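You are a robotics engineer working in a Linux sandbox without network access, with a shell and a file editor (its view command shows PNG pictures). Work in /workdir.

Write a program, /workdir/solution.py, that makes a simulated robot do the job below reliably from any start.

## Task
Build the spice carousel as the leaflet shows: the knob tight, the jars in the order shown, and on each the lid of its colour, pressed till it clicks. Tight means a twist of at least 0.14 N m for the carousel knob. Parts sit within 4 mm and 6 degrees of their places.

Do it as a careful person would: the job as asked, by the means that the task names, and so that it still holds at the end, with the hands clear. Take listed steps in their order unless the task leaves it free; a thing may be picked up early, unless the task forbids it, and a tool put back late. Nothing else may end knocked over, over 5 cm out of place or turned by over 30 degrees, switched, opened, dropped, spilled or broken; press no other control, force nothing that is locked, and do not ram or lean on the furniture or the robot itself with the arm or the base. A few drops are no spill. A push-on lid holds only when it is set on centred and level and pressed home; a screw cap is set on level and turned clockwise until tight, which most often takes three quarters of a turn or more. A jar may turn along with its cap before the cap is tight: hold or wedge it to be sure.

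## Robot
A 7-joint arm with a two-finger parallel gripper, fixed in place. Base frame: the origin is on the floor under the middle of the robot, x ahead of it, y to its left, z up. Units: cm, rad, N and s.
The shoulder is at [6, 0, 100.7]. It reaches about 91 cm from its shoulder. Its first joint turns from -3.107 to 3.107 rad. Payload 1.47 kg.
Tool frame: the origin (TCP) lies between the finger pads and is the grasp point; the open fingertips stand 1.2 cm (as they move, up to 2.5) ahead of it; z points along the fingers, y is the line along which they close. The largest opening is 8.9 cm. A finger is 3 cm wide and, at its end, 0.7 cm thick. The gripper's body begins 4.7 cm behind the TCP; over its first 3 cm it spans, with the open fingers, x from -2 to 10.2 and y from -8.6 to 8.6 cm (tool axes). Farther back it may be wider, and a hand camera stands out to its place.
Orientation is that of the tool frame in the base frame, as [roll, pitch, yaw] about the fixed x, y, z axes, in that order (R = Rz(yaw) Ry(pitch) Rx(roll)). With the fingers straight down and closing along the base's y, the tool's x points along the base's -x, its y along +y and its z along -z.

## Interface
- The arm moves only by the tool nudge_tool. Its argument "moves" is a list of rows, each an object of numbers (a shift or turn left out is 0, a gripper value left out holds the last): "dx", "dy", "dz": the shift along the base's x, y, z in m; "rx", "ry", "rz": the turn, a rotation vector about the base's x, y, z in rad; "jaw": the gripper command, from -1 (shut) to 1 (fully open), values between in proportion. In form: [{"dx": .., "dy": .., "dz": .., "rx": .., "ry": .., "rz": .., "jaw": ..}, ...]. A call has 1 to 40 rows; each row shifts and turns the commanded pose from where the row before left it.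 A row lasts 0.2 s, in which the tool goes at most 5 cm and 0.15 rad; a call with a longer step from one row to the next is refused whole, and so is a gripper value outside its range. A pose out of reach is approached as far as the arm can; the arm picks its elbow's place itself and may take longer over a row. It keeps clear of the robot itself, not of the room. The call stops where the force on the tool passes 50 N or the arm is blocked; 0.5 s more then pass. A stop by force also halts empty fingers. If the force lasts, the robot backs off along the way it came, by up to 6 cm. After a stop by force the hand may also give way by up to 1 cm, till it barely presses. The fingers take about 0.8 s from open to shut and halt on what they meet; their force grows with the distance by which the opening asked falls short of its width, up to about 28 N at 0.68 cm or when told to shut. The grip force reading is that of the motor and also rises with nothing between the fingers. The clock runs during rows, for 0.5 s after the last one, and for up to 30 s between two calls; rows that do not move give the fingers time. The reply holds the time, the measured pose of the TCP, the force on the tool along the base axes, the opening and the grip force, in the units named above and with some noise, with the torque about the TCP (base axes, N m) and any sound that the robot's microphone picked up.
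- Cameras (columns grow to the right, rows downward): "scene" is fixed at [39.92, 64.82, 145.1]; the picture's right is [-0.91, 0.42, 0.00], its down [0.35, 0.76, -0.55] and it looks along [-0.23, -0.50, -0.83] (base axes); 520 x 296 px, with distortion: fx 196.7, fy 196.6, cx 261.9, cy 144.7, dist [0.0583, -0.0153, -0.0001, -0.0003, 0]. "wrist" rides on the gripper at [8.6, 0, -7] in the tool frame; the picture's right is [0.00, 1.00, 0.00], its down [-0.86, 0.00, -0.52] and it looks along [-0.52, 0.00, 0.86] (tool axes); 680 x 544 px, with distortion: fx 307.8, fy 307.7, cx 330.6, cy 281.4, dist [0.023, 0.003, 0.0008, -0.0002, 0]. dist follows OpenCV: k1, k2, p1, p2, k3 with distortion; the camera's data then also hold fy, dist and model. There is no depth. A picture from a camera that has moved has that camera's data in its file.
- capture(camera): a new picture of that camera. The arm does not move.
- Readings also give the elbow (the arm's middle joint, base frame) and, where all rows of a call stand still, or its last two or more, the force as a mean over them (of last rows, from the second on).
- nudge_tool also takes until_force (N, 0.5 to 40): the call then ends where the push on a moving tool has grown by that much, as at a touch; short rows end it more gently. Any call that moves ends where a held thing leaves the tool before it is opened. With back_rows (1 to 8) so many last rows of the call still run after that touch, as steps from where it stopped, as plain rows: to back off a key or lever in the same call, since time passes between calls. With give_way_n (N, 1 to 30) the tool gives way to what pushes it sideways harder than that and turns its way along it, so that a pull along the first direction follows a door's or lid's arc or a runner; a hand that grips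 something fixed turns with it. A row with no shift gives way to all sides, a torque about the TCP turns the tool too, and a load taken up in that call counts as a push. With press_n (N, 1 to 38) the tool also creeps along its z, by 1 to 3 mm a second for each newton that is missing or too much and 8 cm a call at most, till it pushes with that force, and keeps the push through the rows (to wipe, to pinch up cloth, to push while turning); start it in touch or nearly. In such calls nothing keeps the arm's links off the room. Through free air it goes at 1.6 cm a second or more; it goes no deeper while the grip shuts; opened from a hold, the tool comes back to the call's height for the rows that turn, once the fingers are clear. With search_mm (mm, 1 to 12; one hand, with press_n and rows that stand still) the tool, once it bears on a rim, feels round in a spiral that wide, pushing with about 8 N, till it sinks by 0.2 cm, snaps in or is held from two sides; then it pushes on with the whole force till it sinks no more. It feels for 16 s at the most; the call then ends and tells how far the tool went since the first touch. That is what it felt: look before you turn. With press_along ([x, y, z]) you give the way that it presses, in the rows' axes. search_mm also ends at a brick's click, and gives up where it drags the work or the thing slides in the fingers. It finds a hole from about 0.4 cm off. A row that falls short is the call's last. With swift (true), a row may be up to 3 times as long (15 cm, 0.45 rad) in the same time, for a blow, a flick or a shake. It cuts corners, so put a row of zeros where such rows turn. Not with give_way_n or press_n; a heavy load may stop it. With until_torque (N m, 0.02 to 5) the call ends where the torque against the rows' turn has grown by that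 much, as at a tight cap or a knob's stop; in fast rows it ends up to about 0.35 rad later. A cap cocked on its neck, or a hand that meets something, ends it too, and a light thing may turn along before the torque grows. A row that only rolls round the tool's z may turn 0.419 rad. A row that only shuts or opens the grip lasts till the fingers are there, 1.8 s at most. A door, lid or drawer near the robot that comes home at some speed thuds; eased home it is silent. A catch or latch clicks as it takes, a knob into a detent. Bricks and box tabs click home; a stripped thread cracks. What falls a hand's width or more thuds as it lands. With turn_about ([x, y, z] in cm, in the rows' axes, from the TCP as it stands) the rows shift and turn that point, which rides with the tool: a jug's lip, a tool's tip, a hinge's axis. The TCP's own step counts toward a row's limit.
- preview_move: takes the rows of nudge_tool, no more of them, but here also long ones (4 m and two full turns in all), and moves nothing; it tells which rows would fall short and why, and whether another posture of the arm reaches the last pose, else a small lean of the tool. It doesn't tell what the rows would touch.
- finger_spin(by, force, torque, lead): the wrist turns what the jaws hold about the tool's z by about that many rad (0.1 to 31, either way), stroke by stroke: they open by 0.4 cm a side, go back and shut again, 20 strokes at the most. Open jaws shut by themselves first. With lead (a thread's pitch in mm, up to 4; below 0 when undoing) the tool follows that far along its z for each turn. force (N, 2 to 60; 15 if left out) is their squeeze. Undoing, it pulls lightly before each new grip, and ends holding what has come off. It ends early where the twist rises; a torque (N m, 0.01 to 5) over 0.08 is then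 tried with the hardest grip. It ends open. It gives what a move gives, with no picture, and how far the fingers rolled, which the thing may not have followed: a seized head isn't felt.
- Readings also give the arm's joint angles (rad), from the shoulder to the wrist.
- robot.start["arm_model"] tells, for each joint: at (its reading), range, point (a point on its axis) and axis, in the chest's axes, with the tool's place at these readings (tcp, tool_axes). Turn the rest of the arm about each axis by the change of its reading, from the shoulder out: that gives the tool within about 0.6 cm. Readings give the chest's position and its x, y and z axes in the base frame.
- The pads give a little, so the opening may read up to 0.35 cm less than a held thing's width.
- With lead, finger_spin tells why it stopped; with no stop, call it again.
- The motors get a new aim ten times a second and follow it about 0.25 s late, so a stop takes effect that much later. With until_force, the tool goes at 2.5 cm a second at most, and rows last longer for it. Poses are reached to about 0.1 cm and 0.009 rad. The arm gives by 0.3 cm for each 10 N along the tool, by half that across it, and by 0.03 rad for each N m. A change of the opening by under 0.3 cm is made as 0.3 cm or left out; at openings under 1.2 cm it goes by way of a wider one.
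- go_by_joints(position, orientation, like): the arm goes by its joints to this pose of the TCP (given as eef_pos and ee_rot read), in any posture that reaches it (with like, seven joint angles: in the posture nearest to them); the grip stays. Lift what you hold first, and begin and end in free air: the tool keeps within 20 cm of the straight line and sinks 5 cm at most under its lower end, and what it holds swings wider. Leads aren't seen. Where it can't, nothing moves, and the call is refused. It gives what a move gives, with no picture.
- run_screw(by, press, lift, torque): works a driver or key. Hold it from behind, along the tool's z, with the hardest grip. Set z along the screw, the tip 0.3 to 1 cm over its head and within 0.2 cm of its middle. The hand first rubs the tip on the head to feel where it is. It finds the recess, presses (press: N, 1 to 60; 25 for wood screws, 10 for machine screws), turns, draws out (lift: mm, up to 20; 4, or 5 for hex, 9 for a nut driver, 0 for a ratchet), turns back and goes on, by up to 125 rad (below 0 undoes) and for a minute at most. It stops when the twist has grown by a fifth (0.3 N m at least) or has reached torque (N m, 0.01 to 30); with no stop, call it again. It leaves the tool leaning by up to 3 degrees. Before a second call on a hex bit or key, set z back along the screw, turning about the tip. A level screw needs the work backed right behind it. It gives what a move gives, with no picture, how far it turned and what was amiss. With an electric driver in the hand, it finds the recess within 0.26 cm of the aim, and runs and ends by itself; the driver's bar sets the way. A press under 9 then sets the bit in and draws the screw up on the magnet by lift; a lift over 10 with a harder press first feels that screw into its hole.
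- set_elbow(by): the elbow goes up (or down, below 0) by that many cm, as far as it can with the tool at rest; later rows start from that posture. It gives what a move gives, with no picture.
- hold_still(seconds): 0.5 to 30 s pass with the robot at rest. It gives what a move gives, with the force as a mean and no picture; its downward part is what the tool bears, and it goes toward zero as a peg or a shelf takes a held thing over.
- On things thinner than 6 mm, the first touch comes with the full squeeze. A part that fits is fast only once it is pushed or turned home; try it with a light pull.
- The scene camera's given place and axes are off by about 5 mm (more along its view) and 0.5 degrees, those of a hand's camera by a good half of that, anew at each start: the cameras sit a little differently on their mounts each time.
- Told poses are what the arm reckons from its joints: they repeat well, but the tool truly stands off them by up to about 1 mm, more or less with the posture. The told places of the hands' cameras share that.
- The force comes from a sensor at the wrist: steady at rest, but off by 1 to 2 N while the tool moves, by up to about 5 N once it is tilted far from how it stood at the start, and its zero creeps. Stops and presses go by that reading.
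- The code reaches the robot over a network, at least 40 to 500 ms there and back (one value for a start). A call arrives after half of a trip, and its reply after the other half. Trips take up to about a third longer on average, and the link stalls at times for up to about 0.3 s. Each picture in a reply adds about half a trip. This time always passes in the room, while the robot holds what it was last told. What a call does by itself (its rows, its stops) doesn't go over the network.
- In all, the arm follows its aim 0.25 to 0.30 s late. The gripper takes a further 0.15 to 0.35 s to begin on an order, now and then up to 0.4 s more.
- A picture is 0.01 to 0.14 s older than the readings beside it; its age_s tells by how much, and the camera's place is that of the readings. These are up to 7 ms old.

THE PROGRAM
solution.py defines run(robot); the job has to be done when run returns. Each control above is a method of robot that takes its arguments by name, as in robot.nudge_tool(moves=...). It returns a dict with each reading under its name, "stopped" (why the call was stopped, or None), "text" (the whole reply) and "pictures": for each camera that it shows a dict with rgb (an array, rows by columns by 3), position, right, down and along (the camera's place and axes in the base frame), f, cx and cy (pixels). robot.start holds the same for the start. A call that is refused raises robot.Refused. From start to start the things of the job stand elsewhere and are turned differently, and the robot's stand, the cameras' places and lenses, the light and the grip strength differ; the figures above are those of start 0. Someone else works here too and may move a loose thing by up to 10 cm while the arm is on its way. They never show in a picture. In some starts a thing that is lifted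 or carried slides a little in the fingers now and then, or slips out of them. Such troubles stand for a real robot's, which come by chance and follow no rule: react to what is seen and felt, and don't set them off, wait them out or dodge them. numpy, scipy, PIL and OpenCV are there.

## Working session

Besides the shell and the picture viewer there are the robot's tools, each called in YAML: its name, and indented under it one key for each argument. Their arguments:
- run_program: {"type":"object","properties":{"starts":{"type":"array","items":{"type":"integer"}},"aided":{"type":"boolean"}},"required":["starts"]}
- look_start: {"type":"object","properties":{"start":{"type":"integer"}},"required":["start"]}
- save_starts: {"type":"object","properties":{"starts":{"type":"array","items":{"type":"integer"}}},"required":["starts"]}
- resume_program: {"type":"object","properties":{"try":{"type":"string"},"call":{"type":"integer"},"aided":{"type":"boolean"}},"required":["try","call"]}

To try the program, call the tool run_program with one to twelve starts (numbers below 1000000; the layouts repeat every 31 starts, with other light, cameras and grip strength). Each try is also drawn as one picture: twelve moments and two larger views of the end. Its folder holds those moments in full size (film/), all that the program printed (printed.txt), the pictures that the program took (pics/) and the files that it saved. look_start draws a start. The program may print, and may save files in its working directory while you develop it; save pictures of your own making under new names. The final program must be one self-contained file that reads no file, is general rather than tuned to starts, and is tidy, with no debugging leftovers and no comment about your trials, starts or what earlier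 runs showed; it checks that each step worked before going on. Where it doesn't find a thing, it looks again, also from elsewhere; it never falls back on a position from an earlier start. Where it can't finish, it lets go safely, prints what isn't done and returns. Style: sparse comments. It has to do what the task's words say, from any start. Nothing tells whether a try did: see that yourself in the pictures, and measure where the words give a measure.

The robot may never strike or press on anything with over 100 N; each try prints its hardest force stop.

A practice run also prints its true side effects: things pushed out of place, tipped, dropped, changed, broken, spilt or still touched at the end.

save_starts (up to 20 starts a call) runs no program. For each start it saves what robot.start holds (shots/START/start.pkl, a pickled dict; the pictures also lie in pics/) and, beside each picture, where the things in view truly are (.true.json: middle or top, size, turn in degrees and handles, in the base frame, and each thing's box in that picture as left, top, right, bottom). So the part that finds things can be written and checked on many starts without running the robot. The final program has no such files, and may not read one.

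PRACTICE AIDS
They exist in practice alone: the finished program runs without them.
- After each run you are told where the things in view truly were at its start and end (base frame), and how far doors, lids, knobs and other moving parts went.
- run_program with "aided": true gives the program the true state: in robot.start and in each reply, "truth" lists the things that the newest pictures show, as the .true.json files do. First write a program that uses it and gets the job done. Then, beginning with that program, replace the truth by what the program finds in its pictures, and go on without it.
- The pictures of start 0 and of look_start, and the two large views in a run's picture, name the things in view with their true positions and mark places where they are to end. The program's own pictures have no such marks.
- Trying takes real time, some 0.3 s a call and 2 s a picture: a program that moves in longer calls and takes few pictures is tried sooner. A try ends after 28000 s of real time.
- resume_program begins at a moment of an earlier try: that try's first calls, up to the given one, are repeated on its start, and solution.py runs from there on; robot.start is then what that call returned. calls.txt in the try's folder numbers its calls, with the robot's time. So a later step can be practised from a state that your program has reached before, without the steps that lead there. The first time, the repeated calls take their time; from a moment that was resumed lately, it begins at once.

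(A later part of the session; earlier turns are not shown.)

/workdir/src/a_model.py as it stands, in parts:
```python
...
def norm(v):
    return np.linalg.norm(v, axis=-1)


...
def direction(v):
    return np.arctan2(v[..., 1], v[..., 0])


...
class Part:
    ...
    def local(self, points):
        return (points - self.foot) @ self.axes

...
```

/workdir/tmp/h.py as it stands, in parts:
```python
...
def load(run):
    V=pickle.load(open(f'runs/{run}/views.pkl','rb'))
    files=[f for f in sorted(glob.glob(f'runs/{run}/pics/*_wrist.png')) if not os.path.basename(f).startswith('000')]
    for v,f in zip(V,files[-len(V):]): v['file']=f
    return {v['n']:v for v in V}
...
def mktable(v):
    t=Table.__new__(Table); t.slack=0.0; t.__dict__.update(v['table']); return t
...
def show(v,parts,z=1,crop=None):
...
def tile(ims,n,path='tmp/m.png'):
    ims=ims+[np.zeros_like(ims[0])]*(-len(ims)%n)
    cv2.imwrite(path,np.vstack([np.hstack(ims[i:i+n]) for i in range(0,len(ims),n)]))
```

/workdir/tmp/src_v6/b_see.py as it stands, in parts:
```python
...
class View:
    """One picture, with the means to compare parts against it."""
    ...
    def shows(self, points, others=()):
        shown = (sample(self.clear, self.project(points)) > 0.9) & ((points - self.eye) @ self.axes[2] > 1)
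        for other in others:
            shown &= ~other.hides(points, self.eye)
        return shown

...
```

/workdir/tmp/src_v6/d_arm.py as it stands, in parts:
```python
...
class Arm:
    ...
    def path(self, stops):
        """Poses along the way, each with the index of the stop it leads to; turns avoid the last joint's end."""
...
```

run_program:
  starts: [165,166,167,168,169,170,171,172,173,174,175,176]

```text
start 165: the program ran to its end; ended at 1217 s after 402 calls; force stops 0; side effects: none; picture: runs/039_start165/film.png
truly, at the start (base frame, cm): carousel base middle [62.5, 4.8, 81.3], turned -87.0 degrees; bamboo turntable middle [68.3, 26.0, 76.0], turned -16.0 degrees; bamboo jar ring middle [67.6, -20.9, 75.5], turned 0.0 degrees; steel sleeve middle [38.9, -3.7, 76.3], turned 108.0 degrees; red spice jar middle [48.7, 22.8, 77.5], turned -93.0 degrees; yellow spice jar middle [46.8, 5.0, 77.5], turned 177.0 degrees; green spice jar middle [40.5, 35.6, 77.5], turned -126.0 degrees; orange spice jar middle [48.9, 12.7, 77.5], turned -135.0 degrees; blue spice jar middle [40.0, 22.3, 77.5], turned -84.0 degrees; black spice jar middle [48.1, 32.4, 77.5], turned 130.0 degrees; carousel knob middle [50.4, -10.3, 75.6], turned -81.0 degrees; red jar lid middle [44.3, -26.1, 74.8], turned 87.0 degrees; yellow jar lid middle [54.1, -29.3, 74.8], turned 109.0 degrees; green jar lid middle [77.5, 1.8, 74.8], turned -8.0 degrees; orange jar lid middle [39.1, 7.2, 74.8], turned -136.0 degrees; blue jar lid middle [37.5, -26.2, 74.8], turned 98.0 degrees
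truly, at the end (base frame, cm): bamboo turntable middle [62.4, 4.7, 77.8], turned -7.0 degrees; bamboo jar ring middle [62.5, 4.7, 81.3], turned 30.0 degrees; steel sleeve middle [62.5, 4.8, 85.1], turned 107.0 degrees; red spice jar middle [67.6, 7.7, 80.1], turned 143.0 degrees; yellow spice jar middle [62.6, 10.7, 80.1], turned -140.0 degrees; green spice jar middle [57.5, 7.6, 80.1], turned 83.0 degrees; orange spice jar middle [57.5, 1.8, 80.1], turned -136.0 degrees; blue spice jar middle [62.6, -1.2, 80.1], turned -135.0 degrees; black spice jar middle [67.7, 1.9, 80.1], turned -148.0 degrees; carousel knob middle [62.4, 4.7, 89.1], turned 105.0 degrees; red jar lid middle [67.6, 7.7, 83.3], turned 86.0 degrees; yellow jar lid middle [62.6, 10.7, 83.3], turned 115.0 degrees; green jar lid middle [57.5, 7.6, 83.3], turned -31.0 degrees; orange jar lid middle [57.5, 1.8, 83.3], turned -100.0 degrees; blue jar lid middle [62.6, -1.2, 83.3], turned 16.0 degrees; black jar lid middle [67.7, 1.9, 83.3], turned -119.0 degrees

start 166: the program ran to its end; ended at 773 s after 291 calls; force stops 0; side effects: none; picture: runs/039_start166/film.png
truly, at the start (base frame, cm): carousel base middle [44.0, 57.6, 81.3], turned -134.0 degrees; bamboo turntable middle [22.8, 67.0, 76.0], turned 161.0 degrees; bamboo jar ring middle [58.0, 42.9, 75.5], turned -42.0 degrees; steel sleeve middle [44.9, 34.3, 76.3], turned -12.0 degrees; red spice jar middle [2.0, 59.0, 77.5], turned -124.0 degrees; yellow spice jar middle [15.0, 44.7, 77.5], turned 22.0 degrees; green spice jar middle [5.5, 47.6, 77.5], turned 35.0 degrees; orange spice jar middle [12.1, 53.8, 77.5], turned 116.0 degrees; blue spice jar middle [38.6, 44.6, 77.5], turned -159.0 degrees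; black spice jar middle [28.0, 48.2, 77.5], turned -138.0 degrees; carousel knob middle [25.6, 40.1, 75.6], turned 67.0 degrees; red jar lid middle [41.8, 15.3, 74.8], turned 130.0 degrees; yellow jar lid middle [29.2, 31.0, 74.8], turned 151.0 degrees; green jar lid middle [40.7, 26.2, 74.8], turned -110.0 degrees; orange jar lid middle [57.6, 23.5, 74.8], turned -80.0 degrees; blue jar lid middle [51.0, 27.6, 74.8], turned 24.0 degrees
truly, at the end (base frame, cm): bamboo turntable middle [38.5, 60.0, 77.8], turned 161.0 degrees; bamboo jar ring middle [38.5, 60.1, 81.3], turned -26.0 degrees; steel sleeve middle [38.6, 60.0, 85.1], turned -12.0 degrees; red spice jar middle [43.8, 57.5, 80.1], turned -100.0 degrees; yellow spice jar middle [43.4, 63.4, 80.1], turned 20.0 degrees; green spice jar middle [38.1, 65.9, 80.1], turned 35.0 degrees; orange spice jar middle [33.2, 62.8, 80.1], turned 114.0 degrees; blue spice jar middle [33.6, 56.9, 80.1], turned 163.0 degrees; black spice jar middle [39.0, 54.2, 80.1], turned -137.0 degrees; carousel knob middle [38.5, 60.0, 89.1], turned 74.0 degrees; red jar lid middle [43.8, 57.5, 83.3], turned 124.0 degrees; yellow jar lid middle [43.4, 63.4, 83.3], turned 172.0 degrees; green jar lid middle [38.1, 65.9, 83.3], turned -112.0 degrees; orange jar lid middle [33.2, 62.8, 83.3], turned -59.0 degrees; blue jar lid middle [33.6, 56.9, 83.3], turned 23.0 degrees; black jar lid middle [39.0, 54.2, 83.3], turned 162.0 degrees

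start 167: the program ran to its end; ended at 760 s after 286 calls; force stops 0; side effects: none; picture: runs/039_start167/film.png
truly, at the start (base frame, cm): carousel base middle [37.0, 46.6, 81.3], turned -135.0 degrees; bamboo turntable middle [23.3, 66.9, 76.0], turned -144.0 degrees; bamboo jar ring middle [58.1, 36.9, 75.5], turned -44.0 degrees; steel sleeve middle [29.4, 36.5, 76.3], turned 43.0 degrees; red spice jar middle [12.1, 44.5, 77.5], turned 87.0 degrees; yellow spice jar middle [16.6, 39.0, 77.5], turned -32.0 degrees; green spice jar middle [5.7, 59.6, 77.5], turned -34.0 degrees; orange spice jar middle [8.9, 51.3, 77.5], turned -34.0 degrees; blue spice jar middle [24.9, 32.0, 77.5], turned -101.0 degrees; black spice jar middle [18.3, 49.5, 77.5], turned -46.0 degrees; carousel knob middle [24.6, 44.2, 75.6], turned 132.0 degrees; red jar lid middle [42.3, 23.8, 74.8], turned 4.0 degrees; yellow jar lid middle [47.3, 16.9, 74.8], turned -4.0 degrees; green jar lid middle [40.8, 33.9, 74.8], turned -110.0 degrees; orange jar lid middle [30.5, 27.0, 74.8], turned -140.0 degrees; blue jar lid middle [44.4, 10.3, 74.8], turned 51.0 degrees
truly, at the end (base frame, cm): bamboo turntable middle [37.0, 46.7, 77.8], turned -137.0 degrees; bamboo jar ring middle [37.1, 46.7, 81.3], turned -37.0 degrees; steel sleeve middle [37.0, 46.6, 85.1], turned 43.0 degrees; red spice jar middle [41.9, 43.2, 80.1], turned 49.0 degrees; yellow spice jar middle [42.5, 49.0, 80.1], turned -33.0 degrees; green spice jar middle [37.7, 52.4, 80.1], turned 48.0 degrees; orange spice jar middle [32.5, 50.2, 80.1], turned -20.0 degrees; blue spice jar middle [31.7, 44.5, 80.1], turned -103.0 degrees; black spice jar middle [36.4, 40.8, 80.1], turned -23.0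 degrees; carousel knob middle [37.0, 46.6, 89.1], turned 72.0 degrees; red jar lid middle [41.9, 43.2, 83.3], turned 3.0 degrees; yellow jar lid middle [42.5, 49.0, 83.3], turned -12.0 degrees; green jar lid middle [37.7, 52.4, 83.3], turned 11.0 degrees; orange jar lid middle [32.5, 50.2, 83.3], turned -133.0 degrees; blue jar lid middle [31.7, 44.5, 83.3], turned 138.0 degrees; black jar lid middle [36.4, 40.8, 83.3], turned 18.0 degrees

start 168: the program ran to its end; ended at 755 s after 275 calls; force stops 0; side effects: none; picture: runs/039_start168/film.png
truly, at the start (base frame, cm): carousel base middle [64.8, 15.5, 81.3], turned -75.0 degrees; bamboo turntable middle [67.0, 37.9, 76.0], turned 154.0 degrees; bamboo jar ring middle [64.0, -8.2, 75.5], turned -87.0 degrees; steel sleeve middle [49.7, 24.6, 76.3], turned -140.0 degrees; red spice jar middle [42.1, 12.1, 77.5], turned -83.0 degrees; yellow spice jar middle [41.4, 39.7, 77.5], turned 105.0 degrees; green spice jar middle [42.2, 47.1, 77.5], turned 45.0 degrees; orange spice jar middle [52.1, 10.4, 77.5], turned 178.0 degrees; blue spice jar middle [49.2, 18.6, 77.5], turned -88.0 degrees; black spice jar middle [49.2, 35.4, 77.5], turned -100.0 degrees; carousel knob middle [39.8, 30.0, 75.6], turned -10.0 degrees; red jar lid middle [42.2, -3.4, 74.8], turned -78.0 degrees; yellow jar lid middle [49.4, -14.2, 74.8], turned 96.0 degrees; green jar lid middle [49.2, 3.2, 74.8], turned 104.0 degrees; orange jar lid middle [42.7, 4.4, 74.8], turned -99.0 degrees; blue jar lid middle [40.2, -11.3, 74.8], turned 109.0 degrees
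truly, at the end (base frame, cm): bamboo turntable middle [64.9, 15.6, 77.8], turned 154.0 degrees; bamboo jar ring middle [64.9, 15.6, 81.3], turned -60.0 degrees; steel sleeve middle [64.9, 15.6, 85.1], turned -141.0 degrees; red spice jar middle [70.8, 15.6, 80.1], turned -82.0 degrees; yellow spice jar middle [67.8, 20.8, 80.1], turned 108.0 degrees; green spice jar middle [62.0, 20.8, 80.1], turned -164.0 degrees; orange spice jar middle [59.0, 15.7, 80.1], turned 156.0 degrees; blue spice jar middle [61.8, 10.4, 80.1], turned -86.0 degrees; black spice jar middle [68.0, 10.4, 80.1], turned -130.0 degrees; carousel knob middle [64.8, 15.5, 89.1], turned -2.0 degrees; red jar lid middle [70.8, 15.6, 83.3], turned -76.0 degrees; yellow jar lid middle [67.8, 20.8, 83.3], turned 75.0 degrees; green jar lid middle [62.0, 20.8, 83.3], turned 119.0 degrees; orange jar lid middle [59.0, 15.7, 83.3], turned -76.0 degrees; blue jar lid middle [61.8, 10.4, 83.3], turned 103.0 degrees; black jar lid middle [68.0, 10.4, 83.3], turned -81.0 degrees

start 169: the program ran to its end; ended at 783 s after 276 calls; force stops 0; side effects: none; picture: runs/039_start169/film.png
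truly, at the start (base frame, cm): carousel base middle [40.6, 48.4, 81.3], turned -43.0 degrees; bamboo turntable middle [27.2, 63.4, 76.0], turned -53.0 degrees; bamboo jar ring middle [57.3, 39.0, 75.5], turned -139.0 degrees; steel sleeve middle [27.6, 38.0, 76.3], turned 105.0 degrees; red spice jar middle [14.7, 72.8, 77.5], turned 58.0 degrees; yellow spice jar middle [23.5, 45.4, 77.5], turned -171.0 degrees; green spice jar middle [5.6, 62.6, 77.5], turned -161.0 degrees; orange spice jar middle [47.0, 59.7, 77.5], turned 157.0 degrees; blue spice jar middle [15.8, 52.5, 77.5], turned 162.0 degrees; black spice jar middle [12.2, 45.2, 77.5], turned -113.0 degrees; carousel knob middle [43.6, 29.0, 75.6], turned -12.0 degrees; red jar lid middle [35.7, 30.8, 74.8], turned -51.0 degrees; yellow jar lid middle [51.0, 15.5, 74.8], turned 99.0 degrees; green jar lid middle [23.0, 31.8, 74.8], turned 74.0 degrees; orange jar lid middle [30.0, 26.6, 74.8], turned -99.0 degrees; blue jar lid middle [39.7, 18.8, 74.8], turned -19.0 degrees
truly, at the end (base frame, cm): bamboo turntable middle [40.7, 48.3, 77.8], turned -46.0 degrees; bamboo jar ring middle [40.7, 48.4, 81.3], turned -152.0 degrees; steel sleeve middle [40.7, 48.3, 85.1], turned 104.0 degrees; red spice jar middle [40.8, 54.2, 80.1], turned -145.0 degrees; yellow spice jar middle [35.7, 51.5, 80.1], turned -172.0 degrees; green spice jar middle [35.5, 45.6, 80.1], turned 81.0 degrees; orange spice jar middle [40.7, 42.4, 80.1], turned 158.0 degrees; blue spice jar middle [45.8, 45.4, 80.1], turned 163.0 degrees; black spice jar middle [45.9, 51.3, 80.1], turned -135.0 degrees; carousel knob middle [40.7, 48.3, 89.1], turned -3.0 degrees; red jar lid middle [40.8, 54.2, 83.3], turned -8.0 degrees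; yellow jar lid middle [35.7, 51.5, 83.3], turned 107.0 degrees; green jar lid middle [35.5, 45.6, 83.3], turned 75.0 degrees; orange jar lid middle [40.7, 42.4, 83.3], turned -128.0 degrees; blue jar lid middle [45.8, 45.4, 83.3], turned -13.0 degrees; black jar lid middle [45.9, 51.3, 83.3], turned 44.0 degrees

start 170: the program ran to its end; ended at 891 s after 320 calls; force stops 0; side effects: none; picture: runs/039_start170/film.png
truly, at the start (base frame, cm): carousel base middle [41.1, 54.2, 81.3], turned -49.0 degrees; bamboo turntable middle [27.5, 75.5, 76.0], turned -27.0 degrees; bamboo jar ring middle [60.8, 44.4, 75.5], turned 61.0 degrees; steel sleeve middle [46.5, 32.8, 76.3], turned -124.0 degrees; red spice jar middle [14.2, 63.8, 77.5], turned -108.0 degrees; yellow spice jar middle [10.8, 55.6, 77.5], turned -4.0 degrees; green spice jar middle [1.8, 61.3, 77.5], turned 149.0 degrees; orange spice jar middle [46.8, 68.4, 77.5], turned 76.0 degrees; blue spice jar middle [23.3, 55.3, 77.5], turned 66.0 degrees; black spice jar middle [9.9, 69.9, 77.5], turned 55.0 degrees; carousel knob middle [52.3, 61.2, 75.6], turned -24.0 degrees; red jar lid middle [27.6, 45.1, 74.8], turned 78.0 degrees; yellow jar lid middle [40.6, 26.1, 74.8], turned 121.0 degrees; green jar lid middle [35.7, 39.6, 74.8], turned 31.0 degrees; orange jar lid middle [18.1, 50.1, 74.8], turned -110.0 degrees; blue jar lid middle [47.8, 20.5, 74.8], turned 26.0 degrees
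truly, at the end (base frame, cm): bamboo turntable middle [41.1, 54.3, 77.8], turned -27.0 degrees; bamboo jar ring middle [41.2, 54.3, 81.3], turned 87.0 degrees; steel sleeve middle [41.2, 54.3, 85.1], turned -134.0 degrees; red spice jar middle [46.4, 57.0, 80.1], turned -106.0 degrees; yellow spice jar middle [41.4, 60.2, 80.1], turned -3.0 degrees; green spice jar middle [36.2, 57.7, 80.1], turned -86.0 degrees; orange spice jar middle [36.0, 51.6, 80.1], turned 33.0 degrees; blue spice jar middle [41.0, 48.3, 80.1], turned 88.0 degrees; black spice jar middle [46.1, 51.2, 80.1], turned 25.0 degrees; carousel knob middle [41.1, 54.2, 89.1], turned 21.0 degrees; red jar lid middle [46.4, 57.0, 83.3], turned 49.0 degrees; yellow jar lid middle [41.4, 60.2, 83.3], turned 144.0 degrees; green jar lid middle [36.2, 57.7, 83.3], turned -135.0 degrees; orange jar lid middle [36.0, 51.6, 83.3], turned -117.0 degrees; blue jar lid middle [41.0, 48.3, 83.3], turned -48.0 degrees; black jar lid middle [46.1, 51.2, 83.3], turned -11.0 degrees

start 171: the program ran to its end; ended at 748 s after 283 calls; force stops 0; side effects: none; picture: runs/039_start171/film.png
truly, at the start (base frame, cm): carousel base middle [39.2, 60.8, 81.3], turned 132.0 degrees; bamboo turntable middle [19.6, 76.4, 76.0], turned 25.0 degrees; bamboo jar ring middle [65.4, 45.1, 75.5], turned 39.0 degrees; steel sleeve middle [26.8, 58.1, 76.3], turned 91.0 degrees; red spice jar middle [13.4, 52.2, 77.5], turned -154.0 degrees; yellow spice jar middle [3.5, 51.2, 77.5], turned 26.0 degrees; green spice jar middle [18.8, 41.0, 77.5], turned 41.0 degrees; orange spice jar middle [28.1, 47.7, 77.5], turned -93.0 degrees; blue spice jar middle [8.0, 64.6, 77.5], turned -76.0 degrees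; black spice jar middle [-1.0, 65.2, 77.5], turned -131.0 degrees; carousel knob middle [31.0, 36.8, 75.6], turned 59.0 degrees; red jar lid middle [42.5, 44.6, 74.8], turned -63.0 degrees; yellow jar lid middle [50.5, 24.9, 74.8], turned 65.0 degrees; green jar lid middle [47.1, 37.4, 74.8], turned -105.0 degrees; orange jar lid middle [32.7, 27.6, 74.8], turned 22.0 degrees; blue jar lid middle [35.3, 17.4, 74.8], turned 157.0 degrees
truly, at the end (base frame, cm): bamboo turntable middle [38.7, 59.6, 77.8], turned 26.0 degrees; bamboo jar ring middle [38.8, 59.7, 81.3], turned 31.0 degrees; steel sleeve middle [38.8, 59.6, 85.1], turned 90.0 degrees; red spice jar middle [38.8, 53.8, 80.1], turned -154.0 degrees; yellow spice jar middle [43.9, 56.8, 80.1], turned -23.0 degrees; green spice jar middle [43.9, 62.8, 80.1], turned 40.0 degrees; orange spice jar middle [38.8, 65.5, 80.1], turned -92.0 degrees; blue spice jar middle [33.7, 62.7, 80.1], turned -23.0 degrees; black spice jar middle [33.7, 56.8, 80.1], turned 103.0 degrees; carousel knob middle [38.7, 59.6, 89.1], turned 68.0 degrees; red jar lid middle [38.8, 53.8, 83.3], turned -65.0 degrees; yellow jar lid middle [43.9, 56.8, 83.3], turned -30.0 degrees; green jar lid middle [43.9, 62.8, 83.3], turned -105.0 degrees; orange jar lid middle [38.8, 65.5, 83.3], turned 17.0 degrees; blue jar lid middle [33.7, 62.7, 83.3], turned -165.0 degrees; black jar lid middle [33.7, 56.8, 83.3], turned -114.0 degrees

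start 172: the program ran to its end; ended at 912 s after 299 calls; force stops 0; side effects: none; picture: runs/039_start172/film.png
truly, at the start (base frame, cm): carousel base middle [42.7, 58.3, 81.3], turned -168.0 degrees; bamboo turntable middle [25.7, 75.1, 76.0], turned -37.0 degrees; bamboo jar ring middle [57.8, 43.7, 75.5], turned -45.0 degrees; steel sleeve middle [24.4, 55.1, 76.3], turned 38.0 degrees; red spice jar middle [30.0, 46.0, 77.5], turned 20.0 degrees; yellow spice jar middle [17.0, 51.8, 77.5], turned 83.0 degrees; green spice jar middle [19.1, 61.7, 77.5], turned -52.0 degrees; orange spice jar middle [26.1, 37.5, 77.5], turned 132.0 degrees; blue spice jar middle [7.3, 58.6, 77.5], turned 130.0 degrees; black spice jar middle [1.8, 62.6, 77.5], turned -43.0 degrees; carousel knob middle [43.1, 19.2, 75.6], turned -107.0 degrees; red jar lid middle [37.4, 26.8, 74.8], turned 65.0 degrees; yellow jar lid middle [53.2, 23.1, 74.8], turned 172.0 degrees; green jar lid middle [22.1, 43.7, 74.8], turned -151.0 degrees; orange jar lid middle [33.2, 34.2, 74.8], turned -43.0 degrees; blue jar lid middle [38.8, 42.1, 74.8], turned 133.0 degrees
truly, at the end (base frame, cm): bamboo turntable middle [42.0, 57.7, 77.8], turned -38.0 degrees; bamboo jar ring middle [42.1, 57.7, 81.3], turned -30.0 degrees; steel sleeve middle [42.1, 57.7, 85.1], turned 24.0 degrees; red spice jar middle [36.9, 54.7, 80.1], turned 24.0 degrees; yellow spice jar middle [42.2, 51.9, 80.1], turned 87.0 degrees; green spice jar middle [47.2, 54.9, 80.1], turned -52.0 degrees; orange spice jar middle [47.2, 60.7, 80.1], turned 130.0 degrees; blue spice jar middle [42.2, 63.6, 80.1], turned 135.0 degrees; black spice jar middle [37.0, 60.8, 80.1], turned 113.0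 degrees; carousel knob middle [42.0, 57.7, 89.1], turned -99.0 degrees; red jar lid middle [36.9, 54.7, 83.3], turned 84.0 degrees; yellow jar lid middle [42.2, 51.9, 83.3], turned -28.0 degrees; green jar lid middle [47.2, 54.9, 83.3], turned -151.0 degrees; orange jar lid middle [47.2, 60.7, 83.3], turned -33.0 degrees; blue jar lid middle [42.2, 63.6, 83.3], turned 168.0 degrees; black jar lid middle [37.0, 60.8, 83.3], turned -127.0 degrees

start 173: the program ran to its end; ended at 896 s after 264 calls; force stops 0; side effects: none; picture: runs/039_start173/film.png
truly, at the start (base frame, cm): carousel base middle [40.4, 48.8, 81.3], turned 46.0 degrees; bamboo turntable middle [23.4, 70.4, 76.0], turned 51.0 degrees; bamboo jar ring middle [59.9, 39.7, 75.5], turned 52.0 degrees; steel sleeve middle [23.9, 33.4, 76.3], turned -112.0 degrees; red spice jar middle [34.6, 36.6, 77.5], turned 164.0 degrees; yellow spice jar middle [13.8, 48.1, 77.5], turned -124.0 degrees; green spice jar middle [4.3, 60.9, 77.5], turned 21.0 degrees; orange spice jar middle [27.7, 40.7, 77.5], turned -161.0 degrees; blue spice jar middle [12.5, 56.7, 77.5], turned -5.0 degrees; black spice jar middle [39.3, 64.4, 77.5], turned -79.0 degrees; carousel knob middle [34.2, 58.4, 75.6], turned 54.0 degrees; red jar lid middle [41.1, 19.1, 74.8], turned -164.0 degrees; yellow jar lid middle [57.3, 20.9, 74.8], turned 78.0 degrees; green jar lid middle [52.8, 53.7, 74.8], turned 160.0 degrees; orange jar lid middle [40.0, 29.3, 74.8], turned 19.0 degrees; blue jar lid middle [49.4, 15.2, 74.8], turned -53.0 degrees
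truly, at the end (base frame, cm): bamboo turntable middle [40.4, 48.6, 77.8], turned 47.0 degrees; bamboo jar ring middle [40.3, 48.7, 81.3], turned 90.0 degrees; steel sleeve middle [40.4, 48.7, 85.1], turned -112.0 degrees; red spice jar middle [40.2, 42.8, 80.1], turned 164.0 degrees; yellow spice jar middle [13.8, 48.1, 77.5], turned -124.0 degrees; green spice jar middle [-0.9, 57.3, 76.1], turned -54.0 degrees; orange spice jar middle [40.4, 54.6, 80.1], turned -162.0 degrees; blue spice jar middle [35.2, 51.7, 80.1], turned 17.0 degrees; black spice jar middle [35.1, 45.8, 80.1], turned -86.0 degrees; carousel knob middle [40.4, 48.7, 89.1], turned 54.0 degrees; red jar lid middle [41.1, 19.1, 74.8], turned -164.0 degrees; yellow jar lid middle [57.3, 20.9, 74.8], turned 78.0 degrees; green jar lid middle [52.8, 53.7, 74.8], turned 160.0 degrees; orange jar lid middle [40.0, 29.3, 74.8], turned 19.0 degrees; blue jar lid middle [49.4, 15.2, 74.8], turned -53.0 degrees; black jar lid middle [49.3, 25.1, 74.8], turned -9.0 degrees
Stopped because there is no way to move the green jar. Not done: green jar, yellow jar, red lid, black lid, blue lid, orange lid, green lid, yellow lid.

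start 174: the program ran to its end; ended at 765 s after 287 calls; force stops 0; side effects: none; picture: runs/039_start174/film.png
truly, at the start (base frame, cm): carousel base middle [39.2, 57.2, 81.3], turned -42.0 degrees; bamboo turntable middle [21.8, 82.5, 76.0], turned 132.0 degrees; bamboo jar ring middle [58.1, 46.8, 75.5], turned 147.0 degrees; steel sleeve middle [24.2, 51.8, 76.3], turned -101.0 degrees; red spice jar middle [34.3, 75.9, 77.5], turned 36.0 degrees; yellow spice jar middle [28.4, 67.0, 77.5], turned 158.0 degrees; green spice jar middle [10.8, 67.8, 77.5], turned -119.0 degrees; orange spice jar middle [21.6, 62.7, 77.5], turned -110.0 degrees; blue spice jar middle [14.1, 49.2, 77.5], turned -40.0 degrees; black spice jar middle [2.9, 70.3, 77.5], turned -63.0 degrees; carousel knob middle [30.6, 45.5, 75.6], turned -89.0 degrees; red jar lid middle [30.4, 35.2, 74.8], turned -54.0 degrees; yellow jar lid middle [48.9, 30.4, 74.8], turned 103.0 degrees; green jar lid middle [49.2, 65.6, 74.8], turned -172.0 degrees; orange jar lid middle [37.1, 41.4, 74.8], turned -52.0 degrees; blue jar lid middle [37.1, 26.6, 74.8], turned -4.0 degrees
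truly, at the end (base frame, cm): bamboo turntable middle [39.3, 57.2, 77.8], turned 132.0 degrees; bamboo jar ring middle [39.3, 57.2, 81.3], turned 154.0 degrees; steel sleeve middle [39.3, 57.2, 85.1], turned -101.0 degrees; red spice jar middle [39.6, 51.3, 80.1], turned 44.0 degrees; yellow spice jar middle [44.7, 54.7, 80.1], turned 157.0 degrees; green spice jar middle [44.2, 60.5, 80.1], turned -126.0 degrees; orange spice jar middle [38.9, 63.1, 80.1], turned -109.0 degrees; blue spice jar middle [34.0, 59.9, 80.1], turned -20.0 degrees; black spice jar middle [34.3, 53.9, 80.1], turned 143.0 degrees; carousel knob middle [39.2, 57.1, 89.1], turned -80.0 degrees; red jar lid middle [39.6, 51.3, 83.3], turned -77.0 degrees; yellow jar lid middle [44.7, 54.7, 83.3], turned 5.0 degrees; green jar lid middle [44.2, 60.5, 83.3], turned -150.0 degrees; orange jar lid middle [38.9, 63.1, 83.3], turned -14.0 degrees; blue jar lid middle [34.0, 59.9, 83.3], turned 20.0 degrees; black jar lid middle [34.3, 53.9, 83.3], turned 44.0 degrees

start 175: the program ran to its end; ended at 973 s after 314 calls; force stops 0; side effects: none; picture: runs/039_start175/film.png
truly, at the start (base frame, cm): carousel base middle [75.9, 6.2, 81.3], turned 170.0 degrees; bamboo turntable middle [73.0, 27.7, 76.0], turned -98.0 degrees; bamboo jar ring middle [76.5, -13.8, 75.5], turned -83.0 degrees; steel sleeve middle [57.7, -5.7, 76.3], turned -40.0 degrees; red spice jar middle [49.9, 20.7, 77.5], turned -152.0 degrees; yellow spice jar middle [47.9, 13.5, 77.5], turned 20.0 degrees; green spice jar middle [43.1, 35.6, 77.5], turned 82.0 degrees; orange spice jar middle [58.0, 19.3, 77.5], turned -156.0 degrees; blue spice jar middle [57.9, 31.2, 77.5], turned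 -100.0 degrees; black spice jar middle [50.2, 36.4, 77.5], turned 164.0 degrees; carousel knob middle [55.2, 9.7, 75.6], turned 3.0 degrees; red jar lid middle [51.6, -8.2, 74.8], turned -69.0 degrees; yellow jar lid middle [77.6, -29.8, 74.8], turned -119.0 degrees; green jar lid middle [63.4, 5.3, 74.8], turned -81.0 degrees; orange jar lid middle [53.3, 0.3, 74.8], turned 0.0 degrees; blue jar lid middle [57.7, -16.5, 74.8], turned 148.0 degrees
truly, at the end (base frame, cm): bamboo turntable middle [74.3, 6.3, 77.8], turned -100.0 degrees; bamboo jar ring middle [74.3, 6.3, 81.3], turned -80.0 degrees; steel sleeve middle [74.3, 6.3, 85.1], turned -36.0 degrees; red spice jar middle [69.8, 2.7, 80.1], turned -154.0 degrees; yellow spice jar middle [75.5, 0.5, 80.1], turned -17.0 degrees; green spice jar middle [79.8, 4.3, 80.1], turned 29.0 degrees; orange spice jar middle [78.9, 10.1, 80.1], turned -157.0 degrees; blue spice jar middle [73.4, 12.2, 80.1], turned -76.0 degrees; black spice jar middle [68.9, 8.4, 80.1], turned 82.0 degrees; carousel knob middle [74.2, 6.3, 89.1], turned 7.0 degrees; red jar lid middle [69.8, 2.7, 83.3], turned -64.0 degrees; yellow jar lid middle [75.5, 0.5, 83.3], turned 30.0 degrees; green jar lid middle [79.8, 4.3, 83.3], turned 10.0 degrees; orange jar lid middle [78.9, 10.1, 83.3], turned 0.0 degrees; blue jar lid middle [73.4, 12.2, 83.3], turned 172.0 degrees; black jar lid middle [68.9, 8.4, 83.3], turned -30.0 degrees

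start 176: the program ran to its end; ended at 793 s after 296 calls; force stops 0; side effects: none; picture: runs/039_start176/film.png
truly, at the start (base frame, cm): carousel base middle [51.6, 7.3, 81.3], turned -92.0 degrees; bamboo turntable middle [52.8, 25.8, 76.0], turned -86.0 degrees; bamboo jar ring middle [62.2, -17.2, 75.5], turned -96.0 degrees; steel sleeve middle [26.4, 24.7, 76.3], turned -150.0 degrees; red spice jar middle [38.8, 17.5, 77.5], turned 158.0 degrees; yellow spice jar middle [26.9, 1.6, 77.5], turned 50.0 degrees; green spice jar middle [56.8, 40.6, 77.5], turned -40.0 degrees; orange spice jar middle [30.7, 9.5, 77.5], turned 173.0 degrees; blue spice jar middle [33.9, 29.4, 77.5], turned 121.0 degrees; black spice jar middle [31.5, 37.2, 77.5], turned 30.0 degrees; carousel knob middle [45.4, -5.3, 75.6], turned 15.0 degrees; red jar lid middle [38.4, -3.8, 74.8], turned -70.0 degrees; yellow jar lid middle [38.4, -11.6, 74.8], turned 37.0 degrees; green jar lid middle [62.8, -0.5, 74.8], turned -81.0 degrees; orange jar lid middle [29.4, -9.0, 74.8], turned -149.0 degrees; blue jar lid middle [30.5, -22.5, 74.8], turned -125.0 degrees
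truly, at the end (base frame, cm): bamboo turntable middle [51.5, 7.2, 77.8], turned -105.0 degrees; bamboo jar ring middle [51.6, 7.2, 81.3], turned -75.0 degrees; steel sleeve middle [51.6, 7.2, 85.1], turned -158.0 degrees; red spice jar middle [47.5, 3.1, 80.1], turned 157.0 degrees; yellow spice jar middle [53.2, 1.5, 80.1], turned 47.0 degrees; green spice jar middle [57.3, 5.5, 80.1], turned 4.0 degrees; orange spice jar middle [56.0, 11.3, 80.1], turned 173.0 degrees; blue spice jar middle [50.3, 12.9, 80.1], turned 136.0 degrees; black spice jar middle [45.9, 8.8, 80.1], turned -135.0 degrees; carousel knob middle [51.6, 7.2, 89.1], turned 23.0 degrees; red jar lid middle [47.5, 3.1, 83.3], turned -76.0 degrees; yellow jar lid middle [53.2, 1.5, 83.3], turned 12.0 degrees; green jar lid middle [57.3, 5.5, 83.3], turned -64.0 degrees; orange jar lid middle [56.0, 11.3, 83.3], turned -142.0 degrees; blue jar lid middle [50.3, 12.9, 83.3], turned -87.0 degrees; black jar lid middle [45.9, 8.8, 83.3], turned 58.0 degrees
```

```bash
cd /workdir; cp solution.py tmp/final_v6.py; awk 'NR>=140 && NR<=175' runs/039_start173/calls.txt | cut -c1-200; ls runs/039_start173/pics | grep wrist.png | tail -62 | tr '\n' ' '; cat runs/039_start173/pics/$(ls runs/039_start173/pics | grep wrist.json | tail -1) | head -c 900; cat tmp/t36.py | head -40
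```

```text
140 463.9 s nudge_tool
141 465.2 s nudge_tool
142 466.4 s nudge_tool
143 466.5 s capture
144 472.2 s nudge_tool
145 472.3 s capture
146 476.9 s nudge_tool
147 477.1 s capture
148 479.2 s nudge_tool
149 480.6 s nudge_tool
150 481.5 s nudge_tool
151 483.0 s nudge_tool
152 491.7 s nudge_tool
153 491.8 s capture
154 494.6 s nudge_tool
155 494.7 s capture
156 498.3 s nudge_tool
157 498.4 s capture
158 501.9 s nudge_tool
159 502.0 s capture
160 516.3 s nudge_tool
161 516.5 s capture
162 520.5 s nudge_tool
163 520.6 s capture
164 523.9 s nudge_tool
165 524.0 s capture
166 527.6 s nudge_tool
167 527.7 s capture
168 556.2 s nudge_tool
169 556.3 s capture
170 559.1 s nudge_tool
171 559.2 s capture
172 562.8 s nudge_tool
173 562.9 s capture
174 566.4 s nudge_tool
175 566.5 s capture
158_wrist.png 160_wrist.png 165_wrist.png 171_wrist.png 173_wrist.png 175_wrist.png 182_wrist.png 184_wrist.png 186_wrist.png 188_wrist.png 190_wrist.png 193_wrist.png 195_wrist.png 197_wrist.png 200_wrist.png 202_wrist.png 204_wrist.png 206_wrist.png 208_wrist.png 211_wrist.png 213_wrist.png 215_wrist.png 218_wrist.png 220_wrist.png 222_wrist.png 224_wrist.png 226_wrist.png 228_wrist.png 231_wrist.png 233_wrist.png 236_wrist.png 238_wrist.png 241_wrist.png 243_wrist.png 245_wrist.png 247_wrist.png 249_wrist.png 251_wrist.png 254_wrist.png 256_wrist.png 258_wrist.png 260_wrist.png 262_wrist.png 264_wrist.png 266_wrist.png 268_wrist.png 271_wrist.png 273_wrist.png 275_wrist.png 277_wrist.png 279_wrist.png 281_wrist.png 283_wrist.png 285_wrist.png 288_wrist.png 290_wrist.png 292_wrist.png 294_wrist.png 296_wrist.png 298_wrist.png 300_wrist.png 302_wrist.png {"position": [19.03, 41.79, 114.3], "right": [-0.1119, 0.9937, 0.0003], "down": [0.8238, 0.0926, 0.5593], "along": [0.5557, 0.0627, -0.829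], "f": 307.8, "cx": 330.6, "cy": 281.4, "fy": 307.7, "dist": [0.023, 0.003, 0.0008, -0.0002, 0], "model": "radial", "age_s": 0.035}exec(open('tmp/h.py').read())
import re,types
def log(*a):
    if a[0] in('side','held'): print(*a,end=' | ')
class Stop(Exception): pass
def mkjob(v):
    job=Job.__new__(Job); sc=job.scene=Scene(mktable(v),['red','black','blue','orange','green','yellow'])
    job.held=Part(*v['held'])
    for p in mkparts(v):
        if p.name!=job.held.name: (sc.built if p.name in v['built'] else sc.loose)[p.name]=p
    arm=job.arm=Arm.__new__(Arm); arm.position,arm.axes,arm.width=v['hand']; arm.resync(); arm.read_attitude()
    return job
if __name__=='__main__':
  V=load('033_start116')
  for n in (42,46,48,52,56):
    job=mkjob(V[n]); t=time.time(); job.measure_held(mkview(V[n])); print(n,time.time()-t)
  for r in sorted(glob.glob('runs/02[3-8]_*')+glob.glob('runs/033*')):
    try: V=load(r[5:])
    except Exception: continue
    txt=open(r+'/log.txt').read()
    for k in ('turntable','ring'):
        m=re.search(r'(\d+) held '+k,txt)
        if not m: continue
        job=mkjob(V[int(m[1])])
        def stop(*a): raise Stop
        job.arm.move=stop
        try: job.look_past_disc()
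        except Stop: pass
    print(r[5:])
```

View /workdir/runs/039_start173/film.png

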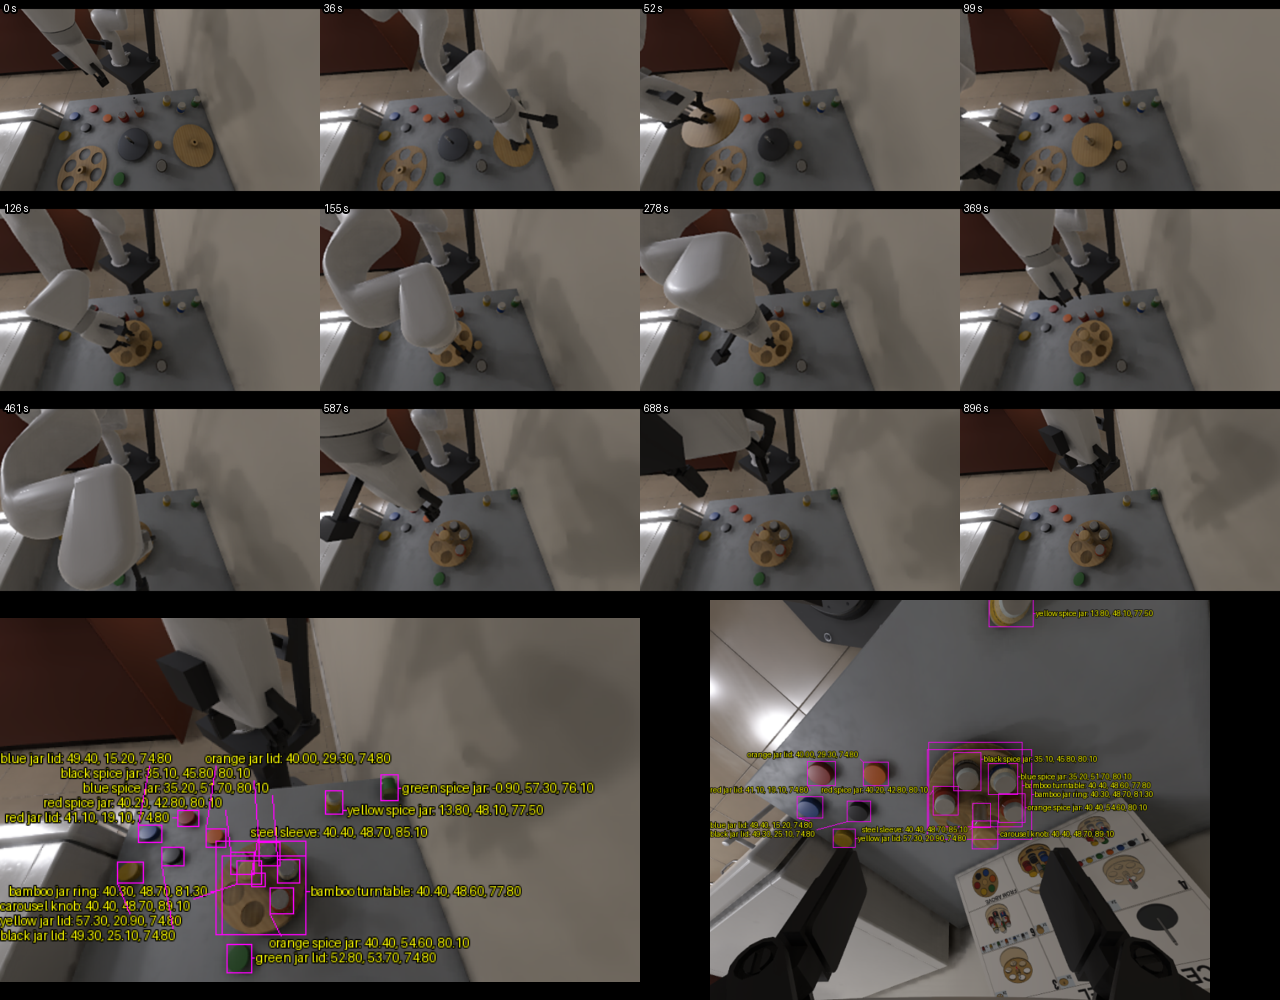

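```bash
cd /workdir; ls runs/039_start173/pics | grep wrist.png | head -12 | tr '\n' ' '; cat > tmp/t45.py <<'E'
exec(open('tmp/h.py').read())
import json
R='runs/039_start173/pics/'
def vw(f,mount=np.zeros(6)):
    c=json.load(open(f.replace('.png','.json'))); c['rgb']=cv2.imread(f)[...,::-1].copy()
    ax=np.array([c['right'],c['down'],c['along']])
    camtool=np.array([[0,1,0],[-0.856,0,-0.517],[-0.517,0,0.856]])
    axes=ax.T@camtool; pos=np.array(c['position'])-axes@[8.6,0,-7]
    return View(c,mount,(pos,axes,8.89))
files=sorted(glob.glob(R+'*_wrist.png'))
ref=[v for v in load('036_start142').values() if v['table']][0]; table=mktable(ref)
if __name__=='__main__':
    sel=[f for f in files if 171<=int(os.path.basename(f)[:3])<=200]
    ims=[]
    for f in sel:
        v=vw(f); p=np.array([1,58.5,76.]); 
        if v.shows(p[None])[0]:
            im=show(v,[],1.5 if norm(v.eye-p)>35 else 1,(p,150)); cv2.putText(im,os.path.basename(f)[:3],(5,20),0,0.6,(0,255,255)); ims.append(im)
    tile(ims,4)
    print(table.left,table.right,table.front,table.back,direction(table.axes[:,0]),table.local(np.array([-0.9,57.3,76.1])))
E
python tmp/t45.py
```

```text
000_wrist.png 003_wrist.png 006_wrist.png 009_wrist.png 011_wrist.png 014_wrist.png 017_wrist.png 020_wrist.png 028_wrist.png 030_wrist.png 036_wrist.png 042_wrist.png 35.2 -40.2 -33.6 14.8 0.7412343479477326 [-30.06  30.81   2.1 ]
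```

View /workdir/tmp/m.png

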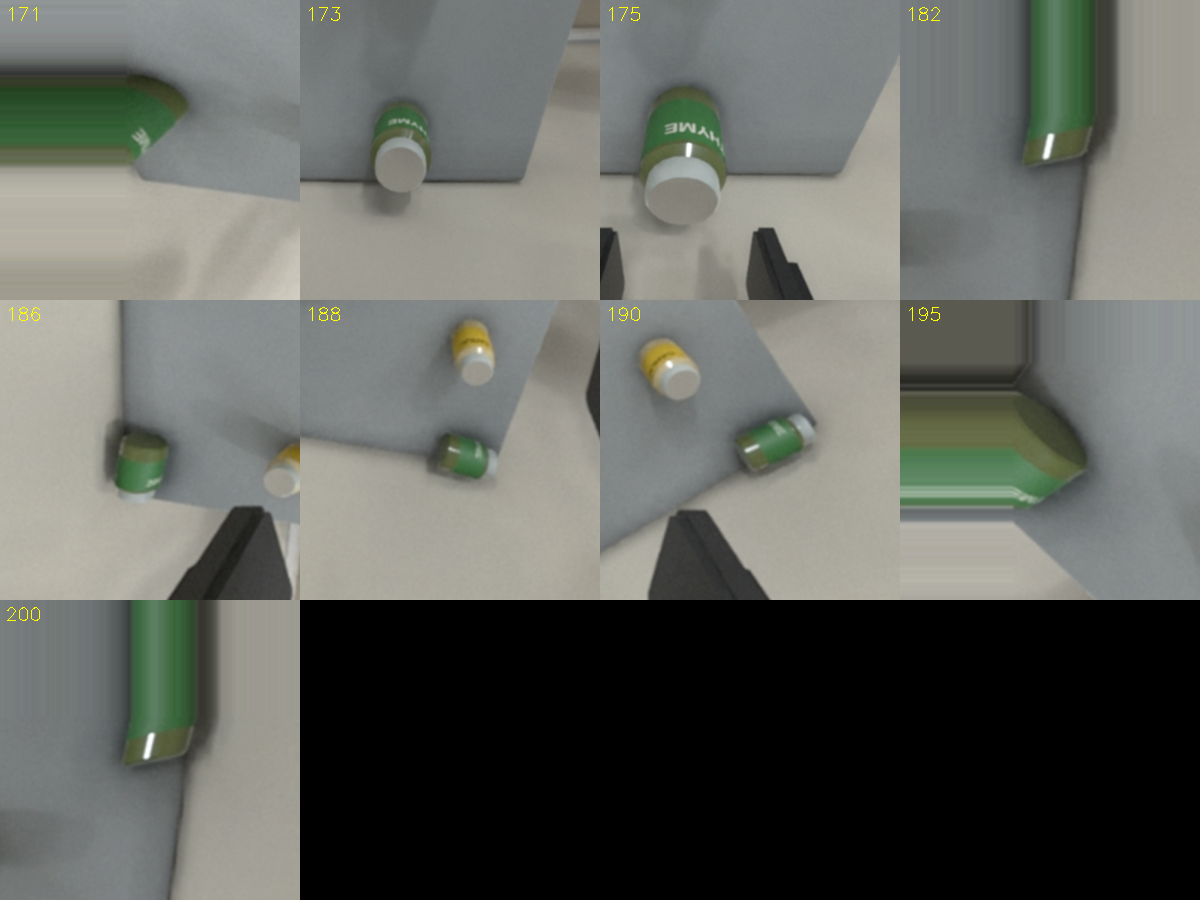

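```bash
cd /workdir; cat tmp/simtip.py; cat tmp/mkresume.py; cat tmp/b_tip3.py
```

```text
exec(open('tmp/h.py').read())
def log(*a): pass
rng=np.random.default_rng(int(sys.argv[1])); N=int(sys.argv[2])
runs=sorted(glob.glob('runs/019_*')+glob.glob('runs/016_start[38]')+glob.glob('runs/016_start15')+glob.glob('runs/016_start20'))
S=[]
for r in runs:
    V=pickle.load(open(r+'/views.pkl','rb')); S.append((r,[v for v in V if v['table'] is not None and len(v['parts'])>15 and not v['held']][0]))
res=[];FH={}
for it in range(N):
    r,v=S[rng.integers(len(S))]
    job=Job.__new__(Job); job.random=np.random.default_rng(0); job.taken=[]
    sc=job.scene=Scene(mktable(v),['red','black','blue','orange','green','yellow'])
    for p in mkparts(v): (sc.built if p.kind=='base' else sc.loose)[p.name]=p
    b=sc.built['base']; ex=apart(b.foot,SHOULDER)-68
    if ex>0: sc.built['base']=b.at(b.foot-ex*flat(azimuth(b.foot)))
    names=list(sc.needed); k=rng.choice(np.r_[2,2,3,3,np.arange(4,16)])
    for n in names[:k]:
        p=sc.loose.pop(n); sc.built[n]=p.at(sc.seat(p))
        if n=='knob':
            if r not in FH: sc.choose_holes(); FH[r]=sc.first_hole
            sc.first_hole=FH[r]
    name=names[k]; p=sc.loose.pop(name)
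    inv=rng.random()<{'lid':0.6,'knob':0.3,'sleeve':0,'jar':0.05}[p.kind]
    for _ in range(200):
        q=(p.flipped() if inv else p.at(p.foot,turn(UP,rng.uniform(0,7))@turn((0,1,0),np.pi/2))).resting(p.middle+rng.normal(0,6,3))
        pts=[c for c,_,_ in q.columns()]
        if all(sc.table.room(c)>q.radius and all(apart(c,o.middle)>o.radius+q.radius for o in sc.parts()) for c in pts): break
    sc.loose[name]=q; moves=[]
    def pick(n,tilt,heading):
        part=sc.loose.pop(n); job.held=in_tool(part,grip_position(part,heading,tilt),attitude(heading,tilt)); job.rest_tilt=tilt_at_rest(part,tilt); moves.append((n if n!=name else '*',round(float(tilt),2)))
    def set_down(spot,heading):
        sc.loose[job.held.name]=rest_pose(job.held,spot,heading,job.rest_tilt)[1]
    job.pick,job.set_down=pick,set_down; ok=False; t=time.time()
    try:
        for _ in range(6):
            part=sc.loose[name]
            if part.upright and sc.plan(part,lambda s:0,np.inf): ok=True; break
            job.move_aside(name)
    except Trouble as e: moves.append(str(e))
    extra=len(moves)-(2 if inv else 1); res.append((ok,extra))
    if not ok or extra>1: print(it,r[9:],name,'inv' if inv else 'lying','d',round(apart(q.middle,SHOULDER)),'loc',sc.table.local(q.middle)[:2].round(),'wall',round(sc.table.left-sc.table.local(q.middle)[1]),'right',round(sc.table.local(q.middle)[1]-sc.table.right),'car',round(apart(q.middle,sc.built['base'].foot)),ok,moves,round(time.time()-t,1),flush=True)
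res=np.array(res); print('ok',res[:,0].mean(),'extra',np.bincount(res[res[:,0]>0,1]))
# usage: mkresume.py run view_n dev_body_file : appends a dev run() that restores the job's knowledge
import sys,pickle,base64
run,n,body=sys.argv[1:4]
v={x['n']:x for x in pickle.load(open(f'/workdir/runs/{run}/views.pkl','rb'))}[int(n)]
def plain(x):
    import numpy as np
    if isinstance(x,dict): return {k:plain(y) for k,y in x.items()}
    if isinstance(x,(list,tuple)): return [plain(y) for y in x]
    if isinstance(x,(np.ndarray,np.generic)): return x.tolist()
    return x
st=plain({k:v.get(k) for k in ('mount','parts','built','table','order','first')})
open('/workdir/solution.py','a').write(f'''
ST={st!r}
def restore(robot):
    job=Job(robot); job.mount=np.array(ST['mount'])
    t=Table.__new__(Table); t.__dict__.update({{k:np.array(v) for k,v in ST['table'].items()}})
    sc=job.scene=Scene(t,ST['order'] or ['red','black','blue','orange','green','yellow'])
    for k,f,a,c in ST['parts']:
        p=Part(k,f,np.array(a),c)
        if p.name not in ST['built']: sc.loose[p.name]=p
    P={{Part(k,f,None,c).name:Part(k,f,np.array(a),c) for k,f,a,c in ST['parts']}}
    sc.built={{n:P[n] for n in ST['built']}}
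    job.fastened={{n for n in sc.built if n=='knob' or 'lid' in n}}
    sc.first_hole=ST['first'] or 0
    j=[p for p in sc.built.values() if p.kind=='jar']
    if j: sc.first_hole=min(range(6),key=lambda k: apart(sc.hole(j[0].colour,k),j[0].foot))
    job.get_bearings=lambda: None
    return job
'''+open(body).read())
def run(robot):
    job=restore(robot); sc=job.scene; sc.table.slack=0.0; job.home=np.r_[(SHOULDER + 40 * flat(azimuth(sc.table.origin)))[:2], TABLE + 40]
    sc.confirm=lambda view,name: sc.loose[name]
    sc.neighbours_stayed=lambda *a: True
    job.measure_held=lambda v: None
    for name,n in TIPS:
        try:
            sc.loose[name]=sc.loose[name].flipped()
            for i in range(n):
                job.move_aside(name)
        except Trouble as t:
            log('TROUBLE setup',t); job.free_hand()
        log('expected',name,sc.loose[name].middle,-sc.loose[name].axis)
        p=sc.loose[name]; sc.loose[name]=p.at(p.foot,np.eye(3)).resting(p.middle)
    del sc.confirm, sc.neighbours_stayed, job.measure_held
    log('SETUP DONE')
    try:
        job.build()
    except Trouble as trouble:
        job.give_up(trouble)
    logend(job)
TIPS=(('knob',3),)
```

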